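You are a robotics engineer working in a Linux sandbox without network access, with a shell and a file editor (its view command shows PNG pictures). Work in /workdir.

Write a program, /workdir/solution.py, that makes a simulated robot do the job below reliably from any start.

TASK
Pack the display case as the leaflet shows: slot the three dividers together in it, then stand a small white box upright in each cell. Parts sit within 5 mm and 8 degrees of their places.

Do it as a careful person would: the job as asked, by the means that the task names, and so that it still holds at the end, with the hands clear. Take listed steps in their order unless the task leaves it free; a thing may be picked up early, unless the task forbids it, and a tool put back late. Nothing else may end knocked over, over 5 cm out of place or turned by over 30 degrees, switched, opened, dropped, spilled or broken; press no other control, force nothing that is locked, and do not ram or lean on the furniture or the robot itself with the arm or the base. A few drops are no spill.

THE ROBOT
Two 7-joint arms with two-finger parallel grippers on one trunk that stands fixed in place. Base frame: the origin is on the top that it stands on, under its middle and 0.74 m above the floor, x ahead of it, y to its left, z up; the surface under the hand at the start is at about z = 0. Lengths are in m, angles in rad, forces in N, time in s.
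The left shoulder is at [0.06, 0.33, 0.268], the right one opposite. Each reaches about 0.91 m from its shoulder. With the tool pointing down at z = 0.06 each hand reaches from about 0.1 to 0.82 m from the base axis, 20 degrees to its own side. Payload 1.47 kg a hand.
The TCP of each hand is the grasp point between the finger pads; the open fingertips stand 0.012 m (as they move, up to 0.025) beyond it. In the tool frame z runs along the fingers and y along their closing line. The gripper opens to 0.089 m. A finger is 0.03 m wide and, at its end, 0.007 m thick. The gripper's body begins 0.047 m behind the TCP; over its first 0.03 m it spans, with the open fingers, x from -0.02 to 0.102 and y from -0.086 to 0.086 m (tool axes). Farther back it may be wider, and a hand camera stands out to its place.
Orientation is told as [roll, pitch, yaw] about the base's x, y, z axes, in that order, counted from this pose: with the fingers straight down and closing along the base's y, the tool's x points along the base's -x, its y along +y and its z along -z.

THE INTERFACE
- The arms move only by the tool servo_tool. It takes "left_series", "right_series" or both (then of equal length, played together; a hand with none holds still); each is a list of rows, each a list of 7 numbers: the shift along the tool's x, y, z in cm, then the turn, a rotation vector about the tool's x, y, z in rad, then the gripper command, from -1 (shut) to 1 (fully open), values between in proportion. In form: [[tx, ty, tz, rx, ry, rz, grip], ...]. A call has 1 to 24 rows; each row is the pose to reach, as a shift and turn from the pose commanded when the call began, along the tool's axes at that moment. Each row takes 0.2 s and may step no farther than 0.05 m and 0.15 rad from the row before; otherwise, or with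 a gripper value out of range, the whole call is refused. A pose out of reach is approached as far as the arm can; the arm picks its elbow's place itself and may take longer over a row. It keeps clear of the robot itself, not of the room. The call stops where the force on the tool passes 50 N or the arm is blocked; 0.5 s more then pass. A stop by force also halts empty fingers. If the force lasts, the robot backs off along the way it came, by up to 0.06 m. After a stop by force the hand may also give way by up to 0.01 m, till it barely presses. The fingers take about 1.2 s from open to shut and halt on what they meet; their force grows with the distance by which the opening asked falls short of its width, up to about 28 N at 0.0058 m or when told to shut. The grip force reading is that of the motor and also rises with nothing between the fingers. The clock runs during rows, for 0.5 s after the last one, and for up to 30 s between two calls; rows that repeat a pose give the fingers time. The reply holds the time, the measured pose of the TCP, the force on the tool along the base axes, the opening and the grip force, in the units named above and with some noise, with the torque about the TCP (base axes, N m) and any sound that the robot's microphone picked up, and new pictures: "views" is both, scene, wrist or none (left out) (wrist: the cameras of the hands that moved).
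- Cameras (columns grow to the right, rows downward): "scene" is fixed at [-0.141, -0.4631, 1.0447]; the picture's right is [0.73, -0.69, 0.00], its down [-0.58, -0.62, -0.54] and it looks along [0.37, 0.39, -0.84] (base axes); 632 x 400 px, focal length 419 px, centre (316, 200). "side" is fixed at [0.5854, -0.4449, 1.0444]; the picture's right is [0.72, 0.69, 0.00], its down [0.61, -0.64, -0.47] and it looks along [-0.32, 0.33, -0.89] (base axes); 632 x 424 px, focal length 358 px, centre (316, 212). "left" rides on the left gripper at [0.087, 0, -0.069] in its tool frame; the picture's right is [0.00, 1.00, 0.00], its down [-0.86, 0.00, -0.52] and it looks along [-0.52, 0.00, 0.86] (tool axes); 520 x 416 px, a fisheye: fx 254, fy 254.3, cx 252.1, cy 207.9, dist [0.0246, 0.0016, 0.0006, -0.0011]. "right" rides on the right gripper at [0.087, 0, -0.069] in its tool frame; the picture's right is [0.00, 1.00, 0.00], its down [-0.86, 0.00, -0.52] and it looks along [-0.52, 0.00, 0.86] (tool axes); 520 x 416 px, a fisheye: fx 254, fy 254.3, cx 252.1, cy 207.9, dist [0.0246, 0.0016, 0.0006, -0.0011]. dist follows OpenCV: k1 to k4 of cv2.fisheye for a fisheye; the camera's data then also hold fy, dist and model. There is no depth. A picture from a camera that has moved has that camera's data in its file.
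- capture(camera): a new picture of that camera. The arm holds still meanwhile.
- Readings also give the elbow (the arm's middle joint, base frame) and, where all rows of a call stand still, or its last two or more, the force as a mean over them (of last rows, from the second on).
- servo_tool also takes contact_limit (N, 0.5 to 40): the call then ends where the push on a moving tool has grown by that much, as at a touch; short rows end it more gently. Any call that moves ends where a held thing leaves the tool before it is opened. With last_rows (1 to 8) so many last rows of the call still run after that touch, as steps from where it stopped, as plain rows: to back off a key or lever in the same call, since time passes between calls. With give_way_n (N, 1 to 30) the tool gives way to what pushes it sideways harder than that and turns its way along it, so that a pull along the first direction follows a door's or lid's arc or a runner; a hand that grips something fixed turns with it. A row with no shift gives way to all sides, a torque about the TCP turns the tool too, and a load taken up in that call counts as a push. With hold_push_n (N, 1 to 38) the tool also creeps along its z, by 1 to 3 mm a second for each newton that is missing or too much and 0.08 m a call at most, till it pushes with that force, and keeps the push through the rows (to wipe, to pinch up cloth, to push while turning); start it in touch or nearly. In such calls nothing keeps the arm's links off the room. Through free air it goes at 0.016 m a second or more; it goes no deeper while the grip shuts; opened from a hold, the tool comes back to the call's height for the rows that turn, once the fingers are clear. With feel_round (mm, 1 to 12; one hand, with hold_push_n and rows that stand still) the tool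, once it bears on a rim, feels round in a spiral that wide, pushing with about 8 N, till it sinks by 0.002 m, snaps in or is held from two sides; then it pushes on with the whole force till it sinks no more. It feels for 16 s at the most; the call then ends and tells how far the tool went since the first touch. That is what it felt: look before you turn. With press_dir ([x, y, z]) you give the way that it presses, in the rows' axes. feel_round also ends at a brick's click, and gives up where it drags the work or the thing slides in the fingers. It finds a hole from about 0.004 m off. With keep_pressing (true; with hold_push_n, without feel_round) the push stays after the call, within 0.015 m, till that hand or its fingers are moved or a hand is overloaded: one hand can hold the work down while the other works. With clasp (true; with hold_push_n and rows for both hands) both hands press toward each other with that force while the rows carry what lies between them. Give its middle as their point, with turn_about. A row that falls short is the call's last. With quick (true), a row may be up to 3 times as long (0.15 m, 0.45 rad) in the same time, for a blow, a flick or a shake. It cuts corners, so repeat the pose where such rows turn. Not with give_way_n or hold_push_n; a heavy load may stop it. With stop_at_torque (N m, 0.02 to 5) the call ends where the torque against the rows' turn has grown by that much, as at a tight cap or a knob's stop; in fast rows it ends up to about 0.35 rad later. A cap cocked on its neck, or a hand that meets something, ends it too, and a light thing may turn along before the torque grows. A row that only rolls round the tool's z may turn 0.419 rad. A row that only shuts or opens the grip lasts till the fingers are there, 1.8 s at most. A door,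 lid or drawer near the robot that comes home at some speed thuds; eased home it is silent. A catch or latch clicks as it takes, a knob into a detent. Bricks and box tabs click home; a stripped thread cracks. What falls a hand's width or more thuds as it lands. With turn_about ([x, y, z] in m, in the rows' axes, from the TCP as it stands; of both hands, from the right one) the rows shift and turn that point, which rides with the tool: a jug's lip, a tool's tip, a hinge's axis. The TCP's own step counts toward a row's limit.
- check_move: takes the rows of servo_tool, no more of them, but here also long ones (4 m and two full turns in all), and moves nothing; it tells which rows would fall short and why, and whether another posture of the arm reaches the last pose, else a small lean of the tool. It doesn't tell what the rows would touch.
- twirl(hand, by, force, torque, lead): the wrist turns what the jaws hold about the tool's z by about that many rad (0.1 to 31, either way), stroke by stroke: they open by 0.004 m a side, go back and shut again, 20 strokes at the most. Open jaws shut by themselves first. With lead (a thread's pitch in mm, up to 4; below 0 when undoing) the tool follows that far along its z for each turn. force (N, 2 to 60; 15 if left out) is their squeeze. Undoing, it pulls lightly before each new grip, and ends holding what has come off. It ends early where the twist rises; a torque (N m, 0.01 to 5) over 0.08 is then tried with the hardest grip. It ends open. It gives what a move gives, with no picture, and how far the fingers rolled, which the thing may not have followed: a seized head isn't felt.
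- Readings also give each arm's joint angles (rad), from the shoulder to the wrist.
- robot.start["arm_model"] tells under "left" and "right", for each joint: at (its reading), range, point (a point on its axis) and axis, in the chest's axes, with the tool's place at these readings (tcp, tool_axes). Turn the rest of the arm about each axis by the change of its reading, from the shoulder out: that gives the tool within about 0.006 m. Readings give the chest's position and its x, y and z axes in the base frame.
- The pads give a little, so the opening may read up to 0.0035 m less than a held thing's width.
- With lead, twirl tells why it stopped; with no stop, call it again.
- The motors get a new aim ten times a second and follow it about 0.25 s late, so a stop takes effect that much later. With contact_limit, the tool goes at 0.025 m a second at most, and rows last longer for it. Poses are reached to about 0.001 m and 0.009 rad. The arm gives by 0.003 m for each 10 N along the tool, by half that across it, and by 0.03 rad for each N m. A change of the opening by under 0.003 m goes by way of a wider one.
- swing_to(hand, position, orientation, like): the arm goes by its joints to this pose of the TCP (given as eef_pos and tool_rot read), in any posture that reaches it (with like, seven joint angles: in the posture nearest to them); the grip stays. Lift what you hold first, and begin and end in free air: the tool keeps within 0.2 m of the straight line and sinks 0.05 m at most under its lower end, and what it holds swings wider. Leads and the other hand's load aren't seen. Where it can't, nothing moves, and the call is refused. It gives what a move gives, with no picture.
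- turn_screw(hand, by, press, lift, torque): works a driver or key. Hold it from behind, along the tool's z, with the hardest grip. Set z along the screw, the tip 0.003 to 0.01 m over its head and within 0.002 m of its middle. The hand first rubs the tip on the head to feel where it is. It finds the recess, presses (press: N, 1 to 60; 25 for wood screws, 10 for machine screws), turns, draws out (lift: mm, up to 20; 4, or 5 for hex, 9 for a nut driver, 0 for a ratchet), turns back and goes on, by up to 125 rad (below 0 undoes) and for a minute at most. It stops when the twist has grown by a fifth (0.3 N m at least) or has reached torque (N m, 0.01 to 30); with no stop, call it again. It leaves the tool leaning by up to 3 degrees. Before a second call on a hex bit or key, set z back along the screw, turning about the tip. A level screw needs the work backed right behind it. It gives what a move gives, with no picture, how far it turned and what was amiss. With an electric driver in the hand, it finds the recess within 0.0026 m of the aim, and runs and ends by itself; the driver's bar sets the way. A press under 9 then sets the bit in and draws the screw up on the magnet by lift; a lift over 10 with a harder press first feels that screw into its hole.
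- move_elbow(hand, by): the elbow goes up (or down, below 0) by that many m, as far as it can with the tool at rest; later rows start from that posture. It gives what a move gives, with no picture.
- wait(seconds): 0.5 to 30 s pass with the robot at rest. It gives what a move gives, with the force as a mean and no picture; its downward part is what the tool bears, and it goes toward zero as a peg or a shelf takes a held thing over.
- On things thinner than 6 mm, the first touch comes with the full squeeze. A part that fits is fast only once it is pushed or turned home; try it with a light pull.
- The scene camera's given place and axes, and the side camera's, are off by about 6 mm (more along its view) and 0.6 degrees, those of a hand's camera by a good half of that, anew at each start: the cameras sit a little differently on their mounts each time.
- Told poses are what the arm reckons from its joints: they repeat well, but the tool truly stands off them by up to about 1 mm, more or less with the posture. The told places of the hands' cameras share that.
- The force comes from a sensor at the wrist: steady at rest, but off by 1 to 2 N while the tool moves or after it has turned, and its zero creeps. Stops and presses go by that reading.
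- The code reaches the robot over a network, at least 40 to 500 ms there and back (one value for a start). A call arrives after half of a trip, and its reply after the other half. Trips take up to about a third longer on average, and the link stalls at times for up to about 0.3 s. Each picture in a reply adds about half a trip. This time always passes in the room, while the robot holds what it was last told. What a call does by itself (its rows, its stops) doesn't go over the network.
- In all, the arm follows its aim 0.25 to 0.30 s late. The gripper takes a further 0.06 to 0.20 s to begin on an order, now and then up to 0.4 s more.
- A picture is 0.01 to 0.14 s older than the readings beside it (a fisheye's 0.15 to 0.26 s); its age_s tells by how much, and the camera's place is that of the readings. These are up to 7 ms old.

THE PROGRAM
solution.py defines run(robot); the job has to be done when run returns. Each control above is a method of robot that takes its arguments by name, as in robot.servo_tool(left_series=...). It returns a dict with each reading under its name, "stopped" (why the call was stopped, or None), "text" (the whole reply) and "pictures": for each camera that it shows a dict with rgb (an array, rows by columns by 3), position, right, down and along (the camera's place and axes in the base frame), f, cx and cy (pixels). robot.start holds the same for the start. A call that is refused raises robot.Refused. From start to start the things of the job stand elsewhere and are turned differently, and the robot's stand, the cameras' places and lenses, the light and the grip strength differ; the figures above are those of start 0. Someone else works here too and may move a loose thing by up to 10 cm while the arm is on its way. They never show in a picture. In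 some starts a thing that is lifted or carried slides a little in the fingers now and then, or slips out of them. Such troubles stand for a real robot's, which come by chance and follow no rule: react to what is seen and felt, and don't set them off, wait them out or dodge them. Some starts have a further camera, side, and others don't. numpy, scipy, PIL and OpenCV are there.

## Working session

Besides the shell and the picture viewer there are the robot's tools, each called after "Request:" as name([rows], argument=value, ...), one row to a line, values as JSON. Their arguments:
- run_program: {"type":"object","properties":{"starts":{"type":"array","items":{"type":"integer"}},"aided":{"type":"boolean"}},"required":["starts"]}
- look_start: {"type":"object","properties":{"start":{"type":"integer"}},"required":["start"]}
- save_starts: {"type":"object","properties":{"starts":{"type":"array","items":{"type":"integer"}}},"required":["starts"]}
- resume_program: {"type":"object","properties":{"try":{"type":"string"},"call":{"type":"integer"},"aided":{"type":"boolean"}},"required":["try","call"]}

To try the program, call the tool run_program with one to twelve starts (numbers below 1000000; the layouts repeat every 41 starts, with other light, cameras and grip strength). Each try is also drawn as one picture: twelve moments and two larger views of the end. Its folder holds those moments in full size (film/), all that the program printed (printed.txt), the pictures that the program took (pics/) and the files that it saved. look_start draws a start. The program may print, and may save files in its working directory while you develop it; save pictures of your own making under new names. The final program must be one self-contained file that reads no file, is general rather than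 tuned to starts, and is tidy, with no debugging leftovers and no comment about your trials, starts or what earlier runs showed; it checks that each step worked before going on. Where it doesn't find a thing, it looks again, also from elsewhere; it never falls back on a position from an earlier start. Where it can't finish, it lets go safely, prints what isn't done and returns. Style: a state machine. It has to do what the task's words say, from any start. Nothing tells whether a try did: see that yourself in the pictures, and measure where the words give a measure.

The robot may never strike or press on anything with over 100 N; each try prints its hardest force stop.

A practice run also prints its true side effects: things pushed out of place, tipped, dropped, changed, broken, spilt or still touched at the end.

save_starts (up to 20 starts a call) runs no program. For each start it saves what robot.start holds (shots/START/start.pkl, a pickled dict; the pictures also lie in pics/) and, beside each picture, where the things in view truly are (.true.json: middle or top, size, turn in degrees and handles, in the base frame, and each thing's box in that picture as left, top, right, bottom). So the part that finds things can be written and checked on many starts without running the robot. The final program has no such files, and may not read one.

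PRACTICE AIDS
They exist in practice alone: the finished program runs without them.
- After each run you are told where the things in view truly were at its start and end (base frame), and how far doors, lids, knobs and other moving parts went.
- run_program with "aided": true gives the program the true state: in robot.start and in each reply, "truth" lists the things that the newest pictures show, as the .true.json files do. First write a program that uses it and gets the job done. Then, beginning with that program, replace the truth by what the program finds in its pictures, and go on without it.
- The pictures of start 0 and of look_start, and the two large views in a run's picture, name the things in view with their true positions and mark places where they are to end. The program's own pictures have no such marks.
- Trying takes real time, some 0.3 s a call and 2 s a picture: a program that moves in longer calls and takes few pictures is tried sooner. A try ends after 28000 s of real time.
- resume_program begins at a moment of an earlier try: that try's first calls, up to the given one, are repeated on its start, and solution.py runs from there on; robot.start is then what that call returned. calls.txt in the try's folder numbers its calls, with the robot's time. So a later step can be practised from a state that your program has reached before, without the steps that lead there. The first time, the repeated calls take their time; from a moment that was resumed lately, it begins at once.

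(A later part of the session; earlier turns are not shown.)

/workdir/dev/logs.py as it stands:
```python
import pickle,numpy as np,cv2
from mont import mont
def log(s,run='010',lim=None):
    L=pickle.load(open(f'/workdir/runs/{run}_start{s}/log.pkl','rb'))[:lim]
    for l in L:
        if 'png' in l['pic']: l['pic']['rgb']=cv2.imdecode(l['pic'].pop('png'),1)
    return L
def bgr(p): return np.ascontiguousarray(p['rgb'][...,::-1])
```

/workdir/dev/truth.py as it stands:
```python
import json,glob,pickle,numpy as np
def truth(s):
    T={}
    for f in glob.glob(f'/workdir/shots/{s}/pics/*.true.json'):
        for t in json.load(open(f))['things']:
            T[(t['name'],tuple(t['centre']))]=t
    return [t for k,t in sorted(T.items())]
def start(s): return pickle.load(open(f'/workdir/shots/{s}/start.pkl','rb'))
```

```bash
cd /workdir/dev; cat p4b_fallen.py spy.py exp4.py
```

```text
# ------------------------------------------------------------------------------ parts in any pose
# Trial poses are rated by how much they explain of what the known things leave unexplained
# in the views, and are then improved by small random changes.

SLANTS = 8                  # classes of direction for the edges in a picture
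BLURS = (7, 3, 1)           # pixels, from the rough search to the fine one
COLOUR_WEIGHTS = (1, 0.6, 0.3)
BAND = (0.017, 0.040)       # the heights of the pink band on a box's two faces


def edge_maps(rgb):
    """For each slant, how clearly (0 to 1) each pixel lies on the crest of an edge with that slant."""
    shade = cv2.GaussianBlur(np.log(rgb + 12), (0, 0), 1.1)
    gradients = (cv2.Sobel(shade, -1, 1, 0) + 1j * cv2.Sobel(shade, -1, 0, 1)) / 8
    gradient = np.sqrt(np.mean(gradients ** 2, axis=-1))
    size, angle = np.abs(gradient), np.angle(gradient)
    rows, columns = np.indices(size.shape, np.float32)
    beside = [cv2.remap(size, columns + s * np.cos(angle), rows + s * np.sin(angle), cv2.INTER_LINEAR) for s in (-1, 1)]
    crest = ramp(size, 0.008, 0.03) * (size >= np.maximum(*beside))
    return [crest * ramp(np.abs(wrap(angle - np.pi * (k / SLANTS + 0.5), np.pi)), 0.55, 0.25) for k in range(SLANTS)]


class Evidence:
    """What a view shows of a part's colour, and of edges, that the known solids do not account for."""

    def __init__(self, view, kind, solids, case):
        self.view, rays = view, view.rays()
        solids = solids + [Thing("arm", frame(ball[:3]), size=(1.8 * ball[3],) * 3) for ball in view.robot_balls]
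        self.depth, owners, sketch = self.draw(rays, view.eye, solids)
        x, y, _ = np.moveaxis(view.eye + rays * self.depth[..., None], -1, 0)
        beyond = (x < BENCH_FRONT) | (x > case.middle[0] + BOARD_BEHIND_CASE) | (np.abs(y - case.middle[1]) > BENCH_BESIDE_CASE)
        shown = cv2.erode((view.clear > 1.5).astype(np.float32), np.ones((7, 7)))
        self.depth = self.depth * shown
        rgb = view.blurred(1).rgb
        if kind == "box":
            fits = ramp(rgb[..., 2] / rgb[..., 0], 1.17, 1.05) * (1 - brownness(rgb)) * ramp(rgb[..., 0], 35, 55)
            alike = [solid.kind not in (*CARDS, "lining") for solid in solids]
        else:
            fits = brownness(rgb)
            alike = [solid.kind in (*CARDS, "lining", "leaflet") for solid in solids]
        explained = cv2.dilate(np.float32(np.array([*alike, False])[owners] | beyond), np.ones((5, 5)))
        gain = (fits * (1 - 0.85 * explained) - 1.2 * (1 - fits)) * shown
        edges = [seen * shown * (1 - cv2.dilate(known, np.ones((7, 7))))
                 for seen, known in zip(edge_maps(view.rgb), edge_maps(sketch))]
        near_colour = cv2.dilate(fits, np.ones((7, 7)))
        self.gains = [cv2.GaussianBlur(gain, (0, 0), blur / 2) for blur in BLURS]
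        self.edges = [np.float16([np.minimum(cv2.GaussianBlur(edge * near_colour, (0, 0), blur) * 2.5 * blur, 1)
                                  for edge in edges]) for blur in BLURS]

    @staticmethod
    def draw(rays, eye, solids):
        """Along each ray: the distance to the first solid, its number, and a colour for its face."""
        depth = eye[2] / np.maximum(-rays[..., 2], 0.01)
        owners, sketch = np.full(depth.shape, -1), np.zeros(rays.shape, np.float32)
        palettes = np.exp(np.random.default_rng(0).uniform(3, 7, (len(solids), 3, 3)))
        for number, solid in enumerate(solids):
            way = solid.middle - eye
            near = np.nonzero(rays @ way > np.sqrt(max(way @ way - solid.half @ solid.half, 0)))
            distances, faces = solid.entry(eye, rays[near])
            first = distances < depth[near]
            pixels = tuple(index[first] for index in near)
            depth[pixels], owners[pixels], sketch[pixels] = distances[first], number, palettes[number, faces[first]]
        return depth, owners, sketch

    def cells(self, points):
        """The pixels that show the points, as places, rows and columns, and whether the points are in sight."""
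        pixels = self.view.pixels(points)
        columns, rows = np.moveaxis(np.clip(pixels + 0.5, 0, np.array(self.depth.shape[::-1]) - 1).astype(int), -1, 0)
        seen = np.sum((points - self.view.eye) ** 2, axis=-1) < (self.depth[rows, columns] + 0.004) ** 2
        return pixels, rows, columns, seen & (rows > 0)

    def rate(self, shape, poses, level):
        """How well the part's bulk and its edges agree with the view, for each of the poses."""
        axes, middles = poses[:, :3, :3], poses[:, None, :3, 3]
        bulk, tails, heads = (points @ np.swapaxes(axes, 1, 2) + middles for points in (shape.bulk, shape.tails, shape.heads))
        eyes = (self.view.eye - middles) @ axes
        _, rows, columns, seen = self.cells(bulk)
        colour = (self.gains[level][rows, columns] * seen).mean(axis=1) * (0.15 + np.abs(unit(eyes[:, 0])) @ shape.areas)
        pixels, rows, columns, seen = self.cells(tails)
        way = self.view.pixels(heads) - pixels
        slants = np.rint(np.arctan2(way[..., 1], way[..., 0]) * SLANTS / np.pi).astype(int) % SLANTS
        seen &= ((eyes - shape.tails) * shape.sides).max(axis=-1) > 0
        return COLOUR_WEIGHTS[level] * colour + 1.5 * (self.edges[level][slants, rows, columns] * seen).mean(axis=1, dtype=float)


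class Shape:
    """Points in a part's bulk, and short pieces of its edges with the sides from which they show."""

    def __init__(self, kind, spacing):
        x, y, z = self.half = np.array(SIZES[kind]) / 2 - (kind == "box") * BOX_ROUNDING / 2
        self.areas = np.array([y * z, x * z, x * y]) / (x * z)
        counts = np.ceil(self.half / spacing * 1.4).astype(int)
        self.bulk = lattice(*[(np.arange(count) + 0.5) / count * 2 - 1 for count in counts]) * self.half
        if kind == "box":
            corners = lattice((-x, x), (-y, y), (-z, z))
            lines = [(a, b) for a, b in itertools.combinations(corners, 2) if np.sum(a != b) == 1]
        else:
            low = x if kind == "long divider" else x - TAB
            lines = [(-x, z, x, z), (-low, -z, low, -z)]
            lines += [line for s in (-1, 1) for line in ((s * x, z, s * x, 0), (s * low, 0, s * low, -z))]
            lines += 2 * ([(0, 0, 0, -z)] if kind == "long divider" else [(s, 0, s, z) for s in (-ROW_PITCH / 2, ROW_PITCH / 2)])
            lines = [((a, side, b), (c, side, d)) for a, b, c, d in lines for side in (-y, y)]
        marks = [mark for start, end in lines for mark in marks_along(None, start, end, spacing)]
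        self.tails = np.array([mark.middle for mark in marks])
        self.heads = self.tails + 0.002 * np.array([mark.along for mark in marks])
        self.sides = np.sign(self.tails) * np.isclose(np.abs(self.tails), self.half) * (1 if kind == "box" else (0, 1, 0))


def frames(positions, rotvecs):
    poses = np.tile(np.eye(4), (len(positions), 1, 1))
    poses[:, :3, :3], poses[:, :3, 3] = Rotation.from_rotvec(rotvecs).as_matrix(), positions
    return poses


class Finder:
    """Finds one part of a kind, however it lies, in a few views."""

    def __init__(self, kind, views, solids, case):
        self.kind, self.random = kind, np.random.default_rng(len(views))
        self.evidence = [Evidence(view, kind, solids, case) for view in views]
        self.shapes = [Shape(kind, spacing) for spacing in (0.04, 0.028, 0.012)]

    def rate(self, poses, level):
        return np.concatenate([np.mean([each.rate(self.shapes[level], chunk, level) for each in self.evidence], axis=0)
                               for chunk in np.array_split(poses, 1 + len(poses) // 2000)])

    def guesses(self, count):
        """Poses at rest round the spots where the views agree on something unexplained."""
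        spots = lattice(np.arange(-0.05, 0.75, 0.02), np.arange(-0.9, 0.9, 0.02), np.arange(0.005, 0.17, 0.02))
        votes = np.zeros(len(spots))
        for each in self.evidence:
            _, rows, columns, seen = each.cells(spots)
            votes += seen * (np.maximum(each.gains[0][rows, columns], -0.5) + each.edges[0][:, rows, columns].max(axis=0))
        spots = self.random.choice(spots[np.argsort(-votes)[:250]], count)
        turns = Rotation.from_quat(self.random.normal(size=(count, 4))).as_euler("ZXY")
        flat = self.random.random(count) < 0.25
        turns[flat, 1:] = np.round(turns[flat, 1:] / (np.pi / 2)) * np.pi / 2
        poses = frames(spots, Rotation.from_euler("ZXY", turns).as_rotvec())
        half = self.shapes[0].half
        poses = poses @ frames(self.random.uniform(-0.6, 0.6, (count, 3)) * half, np.zeros((count, 3)))
        lowest = np.abs(poses[:, 2, :3]) @ half
        poses[:, 2, 3] = np.clip(poses[:, 2, 3], lowest, lowest + 0.12)
        return poses

    def climb(self, poses, level, keep, rounds, tries):
        """Improves the `keep` best of the poses by slides along, and turns about, the part's edges."""
        half, scores = self.shapes[0].half, self.rate(poses, level)
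        best = np.argsort(-scores)[:keep]
        poses, scores = poses[best], scores[best]
        count = len(poses) * tries
        for stride in np.geomspace(0.004, 0.0008, rounds) * BLURS[level]:
            moves = self.random.normal(0, stride, (count, 6)) * (self.random.random((count, 6)) < 0.35)
            pivots = self.random.integers(-1, 2, (count, 3)) * half
            changes = frames(pivots + moves[:, :3], moves[:, 3:] / (0.07, 0.12, 0.12)) @ frames(-pivots, 0 * pivots)
            trials = np.repeat(poses, tries, axis=0) @ changes
            results = self.rate(trials, level)
            winners = results.reshape(-1, tries).argmax(axis=1) + tries * np.arange(len(poses))
            better = results[winners] > scores
            poses[better], scores[better] = trials[winners[better]], results[winners[better]]
        return poses[np.argsort(-scores)]

    def either_way(self, poses):
        return np.concatenate([poses, poses @ frame(rotvec=(np.pi, 0, 0))])

    def search(self):
        """The best pose anywhere in the views, and its rating."""
        poses = self.climb(self.guesses(24000), 0, 600, 8, 6)
        return self.refine(self.climb(poses, 0, 160, 14, 8))

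    def refine(self, poses):
        """The best pose near the given ones, and its rating."""
        poses = self.climb(self.either_way(poses), 1, 100, 16, 10)
        poses = self.climb(self.either_way(poses), 2, 6, 16, 16)
        pose = self.climb(poses, 2, 1, 12, 60)[0]
        if self.kind == "box":
            pose = max((pose @ frame(rotvec=(0, turn, 0)) for turn in np.arange(4) * np.pi / 2), key=self.band)
        return pose, self.rate(pose[None], 2)[0]

    def band(self, pose):
        """How much pinker a box at `pose` is where its band would be than lower down."""
        total = 0
        for each, side in itertools.product(self.evidence, (-1, 1)):
            points = lattice(np.linspace(-0.045, 0.045, 10), [side * SIZES["box"][1] / 2], np.linspace(*BAND, 4))
            points = carry(pose, [points, points * (1, 1, -1)])
            upper, lower = pinkness(each.view.sample(points)[0])
            facing = max(0, side * unit(each.view.eye - points[0].mean(axis=0)) @ pose[:3, 1])
            total += facing * np.sum(np.clip(upper - lower, -0.15, 0.15) * each.cells(points)[3].all(axis=0))
        return total


# ---- development only
import pickle,time,traceback
np.set_printoptions(precision=1,suppress=True,linewidth=220)
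LOG=[];OUT=[];CUR={'tag':''};_print=print
def say(*a): OUT.append(' '.join(str(x) for x in a))
def print(*a): say('>>>',*a);_print(*a)
def _things(T):
    out=[]
    for t in T or []:
        k={'display case':'case','small white box':'box'}.get(t['name'],t['name'])
        if k in SIZES: out.append(Thing(k,upright(t['centre'],np.radians(t['yaw']))));out[-1].tilt=t['tilt']
    return out
class Spy:
    def __init__(s,r): s.r=r;s.start=r.start;s.Refused=r.Refused
    def __getattr__(s,n):
        def call(**k):
            try: r=getattr(s.r,n)(**k)
            except s.Refused as e: say('   refused',n,str(e)[:150]);raise
            if r.get('truth'): CUR['truth']=r['truth']
            if n=='check_move':
                if 'short' in r['text']: say('   check:',r['text'][:30],r['text'].partition('(')[2][:90])
            elif n=='capture':
                J=CUR['job'];a=[a for a in J.arms if a.name==k['camera']][0];p=dict(r['pictures'][a.name]);p['png']=cv2.imencode('.png',p.pop('rgb'))[1]
                LOG.append(dict(tag=CUR['tag'],name=a.name,pic=p,truth=r.get('truth'),mount=a.camera_mount,cal=a.camera_error,things=[(t.kind,t.pose,t.packed) for t in J.bench.things],part=J.transfer and (J.part.kind,J.part.pose),grasp=J.hold and J.hold.grasp,rd={k:v for k,v in a.readings.items() if k not in('pictures','truth','text','arm_model')}))
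            else:
                h=k.get('hand') or('left' if 'left_series' in k else 'right')
                if r.get('stopped'): say('   stop',r['stopped'][11:75],np.array(r[h+'_eef_pos'])*1e3,'F',r[h+'_force'],'M',r[h+'_moment'])
            if r.get('heard'): say('   HEARD',r['heard'])
            return r
        return call
_update=Hold.update
def _u(s,v):
    a=_update(s,v);sl=np.r_[s.slide[:3]*1e3,np.degrees(s.slide[3:])]
    if a<.75 or np.abs(sl-getattr(s,'last',0)).max()>1.2: say(f'   hold #{len(LOG)-1} {a:.2f}',sl)
    s.last=sl;return a
Hold.update=_u
_learn=Aiming.learn
def _l(s,aim,sh): say('   miss',aim*1e3,round(sh*1e3,1));_learn(s,aim,sh)
Aiming.learn=_l
def _near(kind,p):
    c=[t for t in _things(CUR.get('truth')) if t.kind==kind]
    return min(c,key=lambda t:np.linalg.norm(t.middle-p)) if c else None
def _rel(a,b): d=inverse(a)@b;return np.r_[d[:3,3]*1e3,np.degrees(wrap(yaw_of(d),np.pi))]
def _wrap(name):
    f=getattr(Job,name)
    def g(J):
        CUR['tag']=name;t0=time.time();r=f(J);a=J.arm;pre=f"{a.readings['clock']:.0f} #{len(LOG)-1} {name}"
        if name=='calibrate_cameras': say(pre,*[np.r_[b.camera_error[:3]*1e3,np.degrees(b.camera_error[3:6])*10,b.camera_error[6]*1e3] for b in J.arms],J.bench.case.middle*1e3,round(np.degrees(yaw_of(J.bench.case.pose)),2))
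        if name in('find_parts','search'): say(pre,[(t.kind[:2],*(t.middle[:2]*1e3).round().astype(int).tolist()) for t in J.bench.things if not t.packed])
        if name=='choose' and r==J.approach: t=J.transfer;say(pre,J.place.name,t.arm.name,f'cost {t.cost:.1f} lean {np.arcsin(t.grasp[2,0]):.1f} off {t.grasp[0,3]*1e3:.0f}',t.part.middle[:2]*1e3,'' if t.packs else 'RELAY')
        if name=='press': say('  ',pre,'misses',J.misses)
        return r
    setattr(Job,name,g)
for _n in 'raise_hands survey find_case calibrate_cameras find_parts search choose approach grip lift bring set_down align insert release verify inspect recover finish press straighten'.split():
    if hasattr(Job,_n): _wrap(_n)
def run(robot):
    t0=time.time()
    try:
        CUR['job']=J=Job(Spy(robot));J.run()
    except Exception: say(traceback.format_exc());raise
    finally:
        say('real s',round(time.time()-t0),'cpu',round(time.process_time()));pickle.dump(LOG,open('log.pkl','wb'));open('out.txt','w').write('\n'.join(OUT)+'\n')

# forced drops, to gather pictures of fallen parts
_bring=Job.bring
def drop(J,rng,lo=.03,hi=1):
    a=J.arm;end=lifted(J.part,J.transfer.goal)@J.hold.grasp
    path=next(filter(a.can_follow,J.routes(a.aim,end,J.hold.grasp)))
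    k=int(rng.uniform(lo,hi)*len(path));first=max(0,k-8)
    if first: a.move(*path[:first],step=.048)
    rest=(path[first:]+[path[-1]]*6)[:16];rows=a.rows(rest)
    for r in rows[a.name+'_series'][max(0,k-first-1):]: r[6]=1 if J.part.kind=='box' else -.5
    a.asked_opening=FULL_OPENING;a.note(J.robot.servo_tool(**rows),rest[-1]);say('DROP at',k,'of',len(path),path[k][:2,3]*1e3)
    return path[k][:3,3]
def bring(J):
    if not hasattr(J,'rng'):
        J.rng=np.random.default_rng(int(J.robot.start['pictures']['scene']['rgb'].sum()));J.keep=J.rng.choice([0,0,1,2,3,3]);J.n=0;J.spoilt=J.keep<3;J.boxes=0
    J.n+=1
    if J.n<=J.keep or(not J.spoilt and J.n%2): return _bring(J)
    p=drop(J,J.rng);part=J.part;J.hold=None;J.bench.things.remove(part);J.place.part=part
    CUR['tag']='far';J.look_round(np.r_[(p[:2]+J.arm.pose[:2,3])/2,.03],2,.40)
    c=[t for t in _things(LOG[-1]['truth']+LOG[-2]['truth']) if t.kind==part.kind and all(np.linalg.norm(t.middle-o.middle)>.012 for o in J.bench.all(part.kind))]
    if c:
        t=min(c,key=lambda t:np.linalg.norm(t.middle-p));say('LANDED',part.kind,t.middle*1e3,t.tilt)
        if t.tilt>3 or t.middle[2]>.06 or part.kind!='box':
            CUR['tag']='close';J.look_round(t.middle+J.rng.normal(0,.01,3),4,.30)
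        t.pose=t.pose@frame(rotvec=(np.radians(t.tilt),0,0));t.packed=True;J.bench.things.append(t)
        if J.bench.case.distance(t.middle*(1,1,0))<.05: J.spoilt=True
    J.boxes+=part.kind=='box'
    return J.choose if J.boxes<(3 if J.keep<3 else 5) else J.finish
Job.bring=bring
MOST_SETBACKS=4
```

View /workdir/start0/pics/000_scene.png

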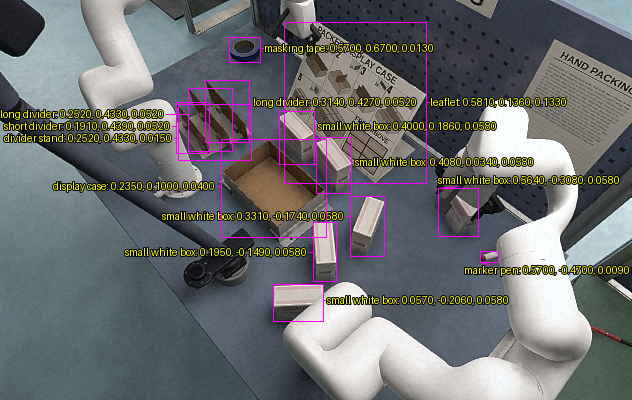

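```bash
cd /workdir/dev; cat vt.py; cat t_g1.py; cat exp3.py; ls ../runs | tail -30
```

```text
import sys,time,os
exec(''.join(open(f'/workdir/dev/{p}.py').read() for p in('p1_geometry','p2_arm','p3_plan','p3b_rescue','p4_vision','p4b_fallen')))
from logs import log,bgr,mont
from truth import truth
np.set_printoptions(precision=2,suppress=True,linewidth=200)
_A={}
class FA(Arm):
    def __init__(s,name,oth=None):
        if not _A: _A.update({a.name:a for a in mkarms()})
        s.__dict__.update(_A[name].__dict__);s.robot=None;s.camera_error=np.zeros(7);s._o=oth;s.other=oth or FA('left' if name=='right' else 'right',s)
    def reading(s,w): return np.array((s._o or s).readings[f"{s.name}_{w}"])
def things_of(T):
    out=[]
    for t in T:
        k={'display case':'case','small white box':'box'}.get(t['name'],t['name'])
        if k not in SIZES: continue
        c=list(t['centre'])
        if k=='box' and abs(c[2]-.058)<.0011: c[2]=.0575
        P=upright(c,np.radians(t['yaw']))
        if k=='leaflet': P=P@frame((0,-0.023,0),(-LEAFLET_LEAN,0,0))
        out.append(Thing(k,P)); out[-1].tilt=t['tilt']
    return out
def views(s,run='010'):
    A={h:FA(h) for h in('left','right')};V=[]
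    for l in log(s,run):
        if l['name'] not in A: continue
        a=A[l['name']];a.readings=l['rd'];a.camera_mount=l.get('mount',inverse(a.pose)@camera_pose(l['pic']));v=View(l['pic'],a);v.tag=l['tag'];v.truth=things_of(l['truth'] or []);v.rd=l['rd'];v.opening=a.opening;V.append(v)
    return A,V
def img(v): return np.ascontiguousarray((v.rgb[...,::-1]-4).astype(np.uint8))
def draw(v,things,im=None,col=(0,255,0),k=1):
    im=img(v) if im is None else im
    for t in things:
        x,y,z=t.half
        loop=[(-x,-y,z),(x,-y,z),(x,y,z),(-x,y,z),(-x,-y,z)] if t.kind!='leaflet' else [(-x,0,z),(x,0,z),(x,0,-z),(-x,0,-z),(-x,0,z)]
        P=np.concatenate([np.linspace(a,b,8) for a,b in zip(loop,loop[1:])])
        cv2.polylines(im,[(((v.pixels(carry(t.pose,P))+.5)*k-.5)*16).astype(np.int32)],False,col,1,cv2.LINE_AA,4)
    return im
S=(18,0,29,6,22,8,33,2)
def views2(s,run,lim=None):
    """views with the calibration, things and grasp that the program had"""
    V=[];L=log(s,run,lim);cal={}
    for l in L: cal[l['name']]=l['cal']
    for i,l in enumerate(L):
        a=FA(l['name']);a.readings=l['rd'];a.camera_mount=l['mount'];a.camera_error=cal[l['name']]
        v=View(l['pic'],a);v.i=i;v.tag=l['tag'];v.truth=things_of(l['truth'] or []);v.rd=l['rd'];v.opening=a.opening
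        v.things=[Thing(*t) for t in l['things']];v.part=l['part'] and Thing(*l['part']);v.grasp=l['grasp'];V.append(v)
    return V
def near(v,kind,p):
    c=[t for t in v.truth if t.kind==kind]
    return min(c,key=lambda t:np.linalg.norm(t.middle-p)) if c else None
def rel(a,b): d=inverse(a)@b;return np.r_[d[:3,3]*1e3,np.degrees(wrap(yaw_of(d),np.pi))]
def show(v,thing,reach,hid,k=2,crop=None):
    im=cv2.resize(img(v),None,fx=k,fy=k,interpolation=cv2.INTER_CUBIC)
    S_=sight(v,thing,reach,hid)
    for (m,p),e in zip(S_,misses(v,thing.pose,S_)):
        cv2.circle(im,tuple((((p+.5)*k-.5)*16).astype(int).tolist()),40,(0,160,0) if abs(e)<1 else (0,0,255),-1,cv2.LINE_AA,4)
    return im if crop is None else im[crop[1]*k:crop[3]*k,crop[0]*k:crop[2]*k]
def mkview(l):
    a=FA(l['name']);a.readings=l['rd'];a.camera_mount=l['mount'];a.camera_error=l['cal'];p=dict(l['pic']);p['rgb']=cv2.imdecode(p['png'],1)
    v=View(p,a);v.tag=l['tag'];return v
def falls(pat='*'):
    import glob,pickle
    return [o for f in sorted(glob.glob(f'/workdir/data/fall_{pat}.pkl')) for o in pickle.load(open(f,'rb'))]
class FR:
    import pickle
    start=pickle.load(open('/workdir/shots/0/start.pkl','rb'))
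def mkarms():
    rd=dict(FR.start);return [Arm(FR,n,rd) for n in('right','left')]
def mkbench(o,fitted=()):
    B=Bench(mkarms());B.things=[Thing(*t) for t in o['L'][0]['things']]
    for t in B.things:
        for f in fitted:
            if t.packed and t.kind==f.kind and np.linalg.norm(t.middle-f.middle)<.03: t.pose=f.pose
    B.stand=standing('stand',(*o['stand']['centre'][:2],np.radians(o['stand']['yaw'])));return B
def wire(v,things,im=None,col=(0,255,0)):
    im=img(v) if im is None else im
    for t in things:
        C=lattice(*[(-h,h) for h in t.half])
        for a,b in itertools.combinations(C,2):
            if np.sum(a!=b)==1: cv2.polylines(im,[(v.pixels(carry(t.pose,np.linspace(a,b,8)))*16).astype(np.int32)],False,(0,0,255) if col==(0,255,0) and min(a[2],b[2])>0 else col,1,cv2.LINE_AA,4)
    return im
from vt import *
import pickle
res=pickle.load(open('/workdir/data/fits.pkl','rb'))
for o in [o for o in falls() if o['n']==6][int(sys.argv[1])::2]:
    key=(o['s'],o['i']);B=mkbench(o);F=[v for k,v in res.items() if k[0]==o['s'] and k[1]<o['i']]
    B.things=[t for t in B.things if not(t.packed and any(np.linalg.norm(t.middle-f.middle)<.02 for f in F))]
    p=res[key];B.things.append(p);B.arms[1].other,B.arms[0].other=B.arms;t0=time.time()
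    R=Rescue(B,p);s=R.seizure(p.pose,set())
    if s:
        r=f"{'span' if s.first else 'pinch'} {s.cost:.1f} slant {slant_of(p.pose@s.reach):.1f}"
        if not suits_packing(p,s.grasp):
            g,c=min(R.takeovers(s.grasp),key=lambda t:t[1]);r+=f' take {c:.1f} meet {R.meeting(s.arm,s.grasp,g) is not None}'
    else:
        if p.kind=='box': B.things=[t for t in B.things if t.packed or t.kind!='box' or t is p]
        R=Rescue(B,p);t=R.tipping(p.pose,set())
        if t: r=f'tip {t.hinge[:3,0]@p.pose[:3,2]:.0f}'
        else: d=R.drag(set());r='drag '+str(d and (d[2]-d[1])[:2,3])
    print(*key,p.kind[:3],'z%.0f'%(p.middle[2]*1e3),r,'%.0fs'%(time.time()-t0))

def tr(J,kind,p):
    J.arm.look();c=[t for t in CUR['truth'] if kind in t['name'] and 'stand' not in t['name']]
    t=min(c,key=lambda t:np.linalg.norm(np.array(t['centre'])[:2]-p[:2]));return t
def st(t): return t['centre'],t['yaw'],t['tilt']
def exp(J):
    th=[]
    for l in LOG:
        for t in _things(l['truth']):
            if all(np.linalg.norm(t.middle-o.middle)>.02 for o in th):
                if t.kind=='leaflet': t.pose=t.pose@frame((0,-0.023,0),(-LEAFLET_LEAN,0,0))
                th.append(t)
    J.bench.things=th;best=None
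    for b in J.bench.all('box'):
        for s in(-1,1):
            c=carry(b.pose,(0,s*.09,-.03))
            room=min(t.distance(c) for t in th if t is not b)
            for a,g,cost in J.bench.pickups(b)[:3]:
                r=np.linalg.norm(c[:2]-a.shoulder[:2])
                sc=min(room,.16)-.3*max(0,abs(r-.42)-.08)-cost-(c[0]<.2)
                if best is None or sc>best[0]: best=(sc,b,s,a,g,c)
    sc,b,s,a,g,c=best;say('room',sc);J.use(a);a.asked_opening=FULL_OPENING
    J.travel(lifted(b,b.pose)@g);a.move(b.pose@g,step=.015);a.set_opening(0);w0=J.robot.wait(seconds=1)[a.name+'_force']
    a.move(shifted(a.aim,.02*UP));say('weight',w0,J.robot.wait(seconds=1)[a.name+'_force'])
    piv=b.pose@frame((0,s*.025,-.0575))
    a.move(shifted(piv,.003*UP)@frame(rotvec=(-s*.6,0,0))@inverse(piv)@b.pose@g);a.set_opening(FULL_OPENING);a.move(a.aim@frame((0,0,-.06)));a.move(at_height(b.pose@g,.2));th.remove(b)
    say('empty',J.robot.wait(seconds=1)[a.name+'_force'])
    for turn in(-2.2,-1.2,0,1.2,2.2):
        if J.travel(at_height(view_pose(c,a.azimuth(c)+turn,-.35,.28),.17)): a.look()
    J.travel(view_pose(c,a.azimuth(c),0,.28))
    for trial,(dep,z) in enumerate(((.022,.012),(.04,.008))):
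        t=tr(J,'box',c);say('lies',st(t));c=np.array(t['centre'])
        if abs(c[2]-.025)>.004: return
        h=np.radians(t['yaw'])+np.pi/4;h=a.azimuth(c)+wrap(h-a.azimuth(c),np.pi/2);w=min(2*(dep+.015),.078);dep=w/2-.015-.012*trial
        T=tool_pose((*c[:2],z+fingertip(w-.024*trial)),h)@frame((.0813-dep,0,0))
        a.asked_opening=FULL_OPENING;a.move(at_height(T,.19),shifted(T,.06*UP));a.move(T,step=.005,contact_limit=4);a.set_opening(0);J.robot.wait(seconds=2);t=tr(J,'box',c);say('corner',a.opening,a.reading('gripper_force'),st(t))
        a.move(shifted(T,.06*UP),step=.008);t=tr(J,'box',c);say('LIFTED',a.opening,st(t))
        a.move(shifted(T,.003*UP),step=.008,contact_limit=4);a.set_opening(FULL_OPENING);a.move(at_height(T,.19))
    t=tr(J,'box',c);c=np.array(t['centre']);say('lies',st(t))
    if abs(c[2]-.025)>.004: return
    h=np.radians(t['yaw']);h=a.azimuth(c)+wrap(h-a.azimuth(c),np.pi);a.set_opening(0)
    for nm,off,z in(('box',0,.05),('bench',.085,0)):
        T=tool_pose((*c[:2],z+fingertip(0)),h)@frame((0,off,0));a.move(at_height(T,.16),shifted(T,.01*UP));f0=np.array(J.robot.wait(seconds=1)[a.name+'_force'])
        a.move(shifted(T,-.008*UP),step=.0015,contact_limit=4);a.move(shifted(a.aim,-.002*UP))
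        for k in range(3):
            a.move(a.aim@frame((.006,0,0)),step=.002);f=a.reading('force')-f0;say('rub',nm,f,round(np.hypot(*f[:2])/abs(f[2]),2))
        a.move(at_height(a.aim,.17));t=tr(J,'box',c);c=np.array(t['centre']);say(st(t))
    # one-finger pivot
    T=tool_pose((*c[:2],0),h);sd=np.sign(T[:3,1]@b.pose[:3,1]*s)
    def P(ang,press):
        r=np.array([.115-press,.036]);y=-.0575+r[0]*np.cos(ang)-r[1]*np.sin(ang);z=r[0]*np.sin(ang)+r[1]*np.cos(ang)
        return T@frame((0,sd*y,-z),(sd*.35,0,0))@frame((0,sd*.007,-fingertip(0)))
    a.move(shifted(P(0,-.012),.08*UP),P(0,-.012));a.move(P(0,.004),step=.002)
    a.move(*[P(x,.004+.012*x) for x in np.linspace(0,1.25,14)],step=.005);a.move(shifted(a.aim,.06*UP));say('PIVOT',st(tr(J,'box',c)))
Job.find_case=exp
013_start42
013_start44
013_start47
013_start49
013_start54
013_start56
013_start63
013_start68
013_start70
013_start74
013_start79
014_start41
014_start44
014_start74
015_start41
015_start44
015_start47
015_start74
016_start82
016_start83
016_start85
016_start86
016_start87
016_start89
016_start91
016_start92
016_start93
016_start94
016_start96
016_start98
```

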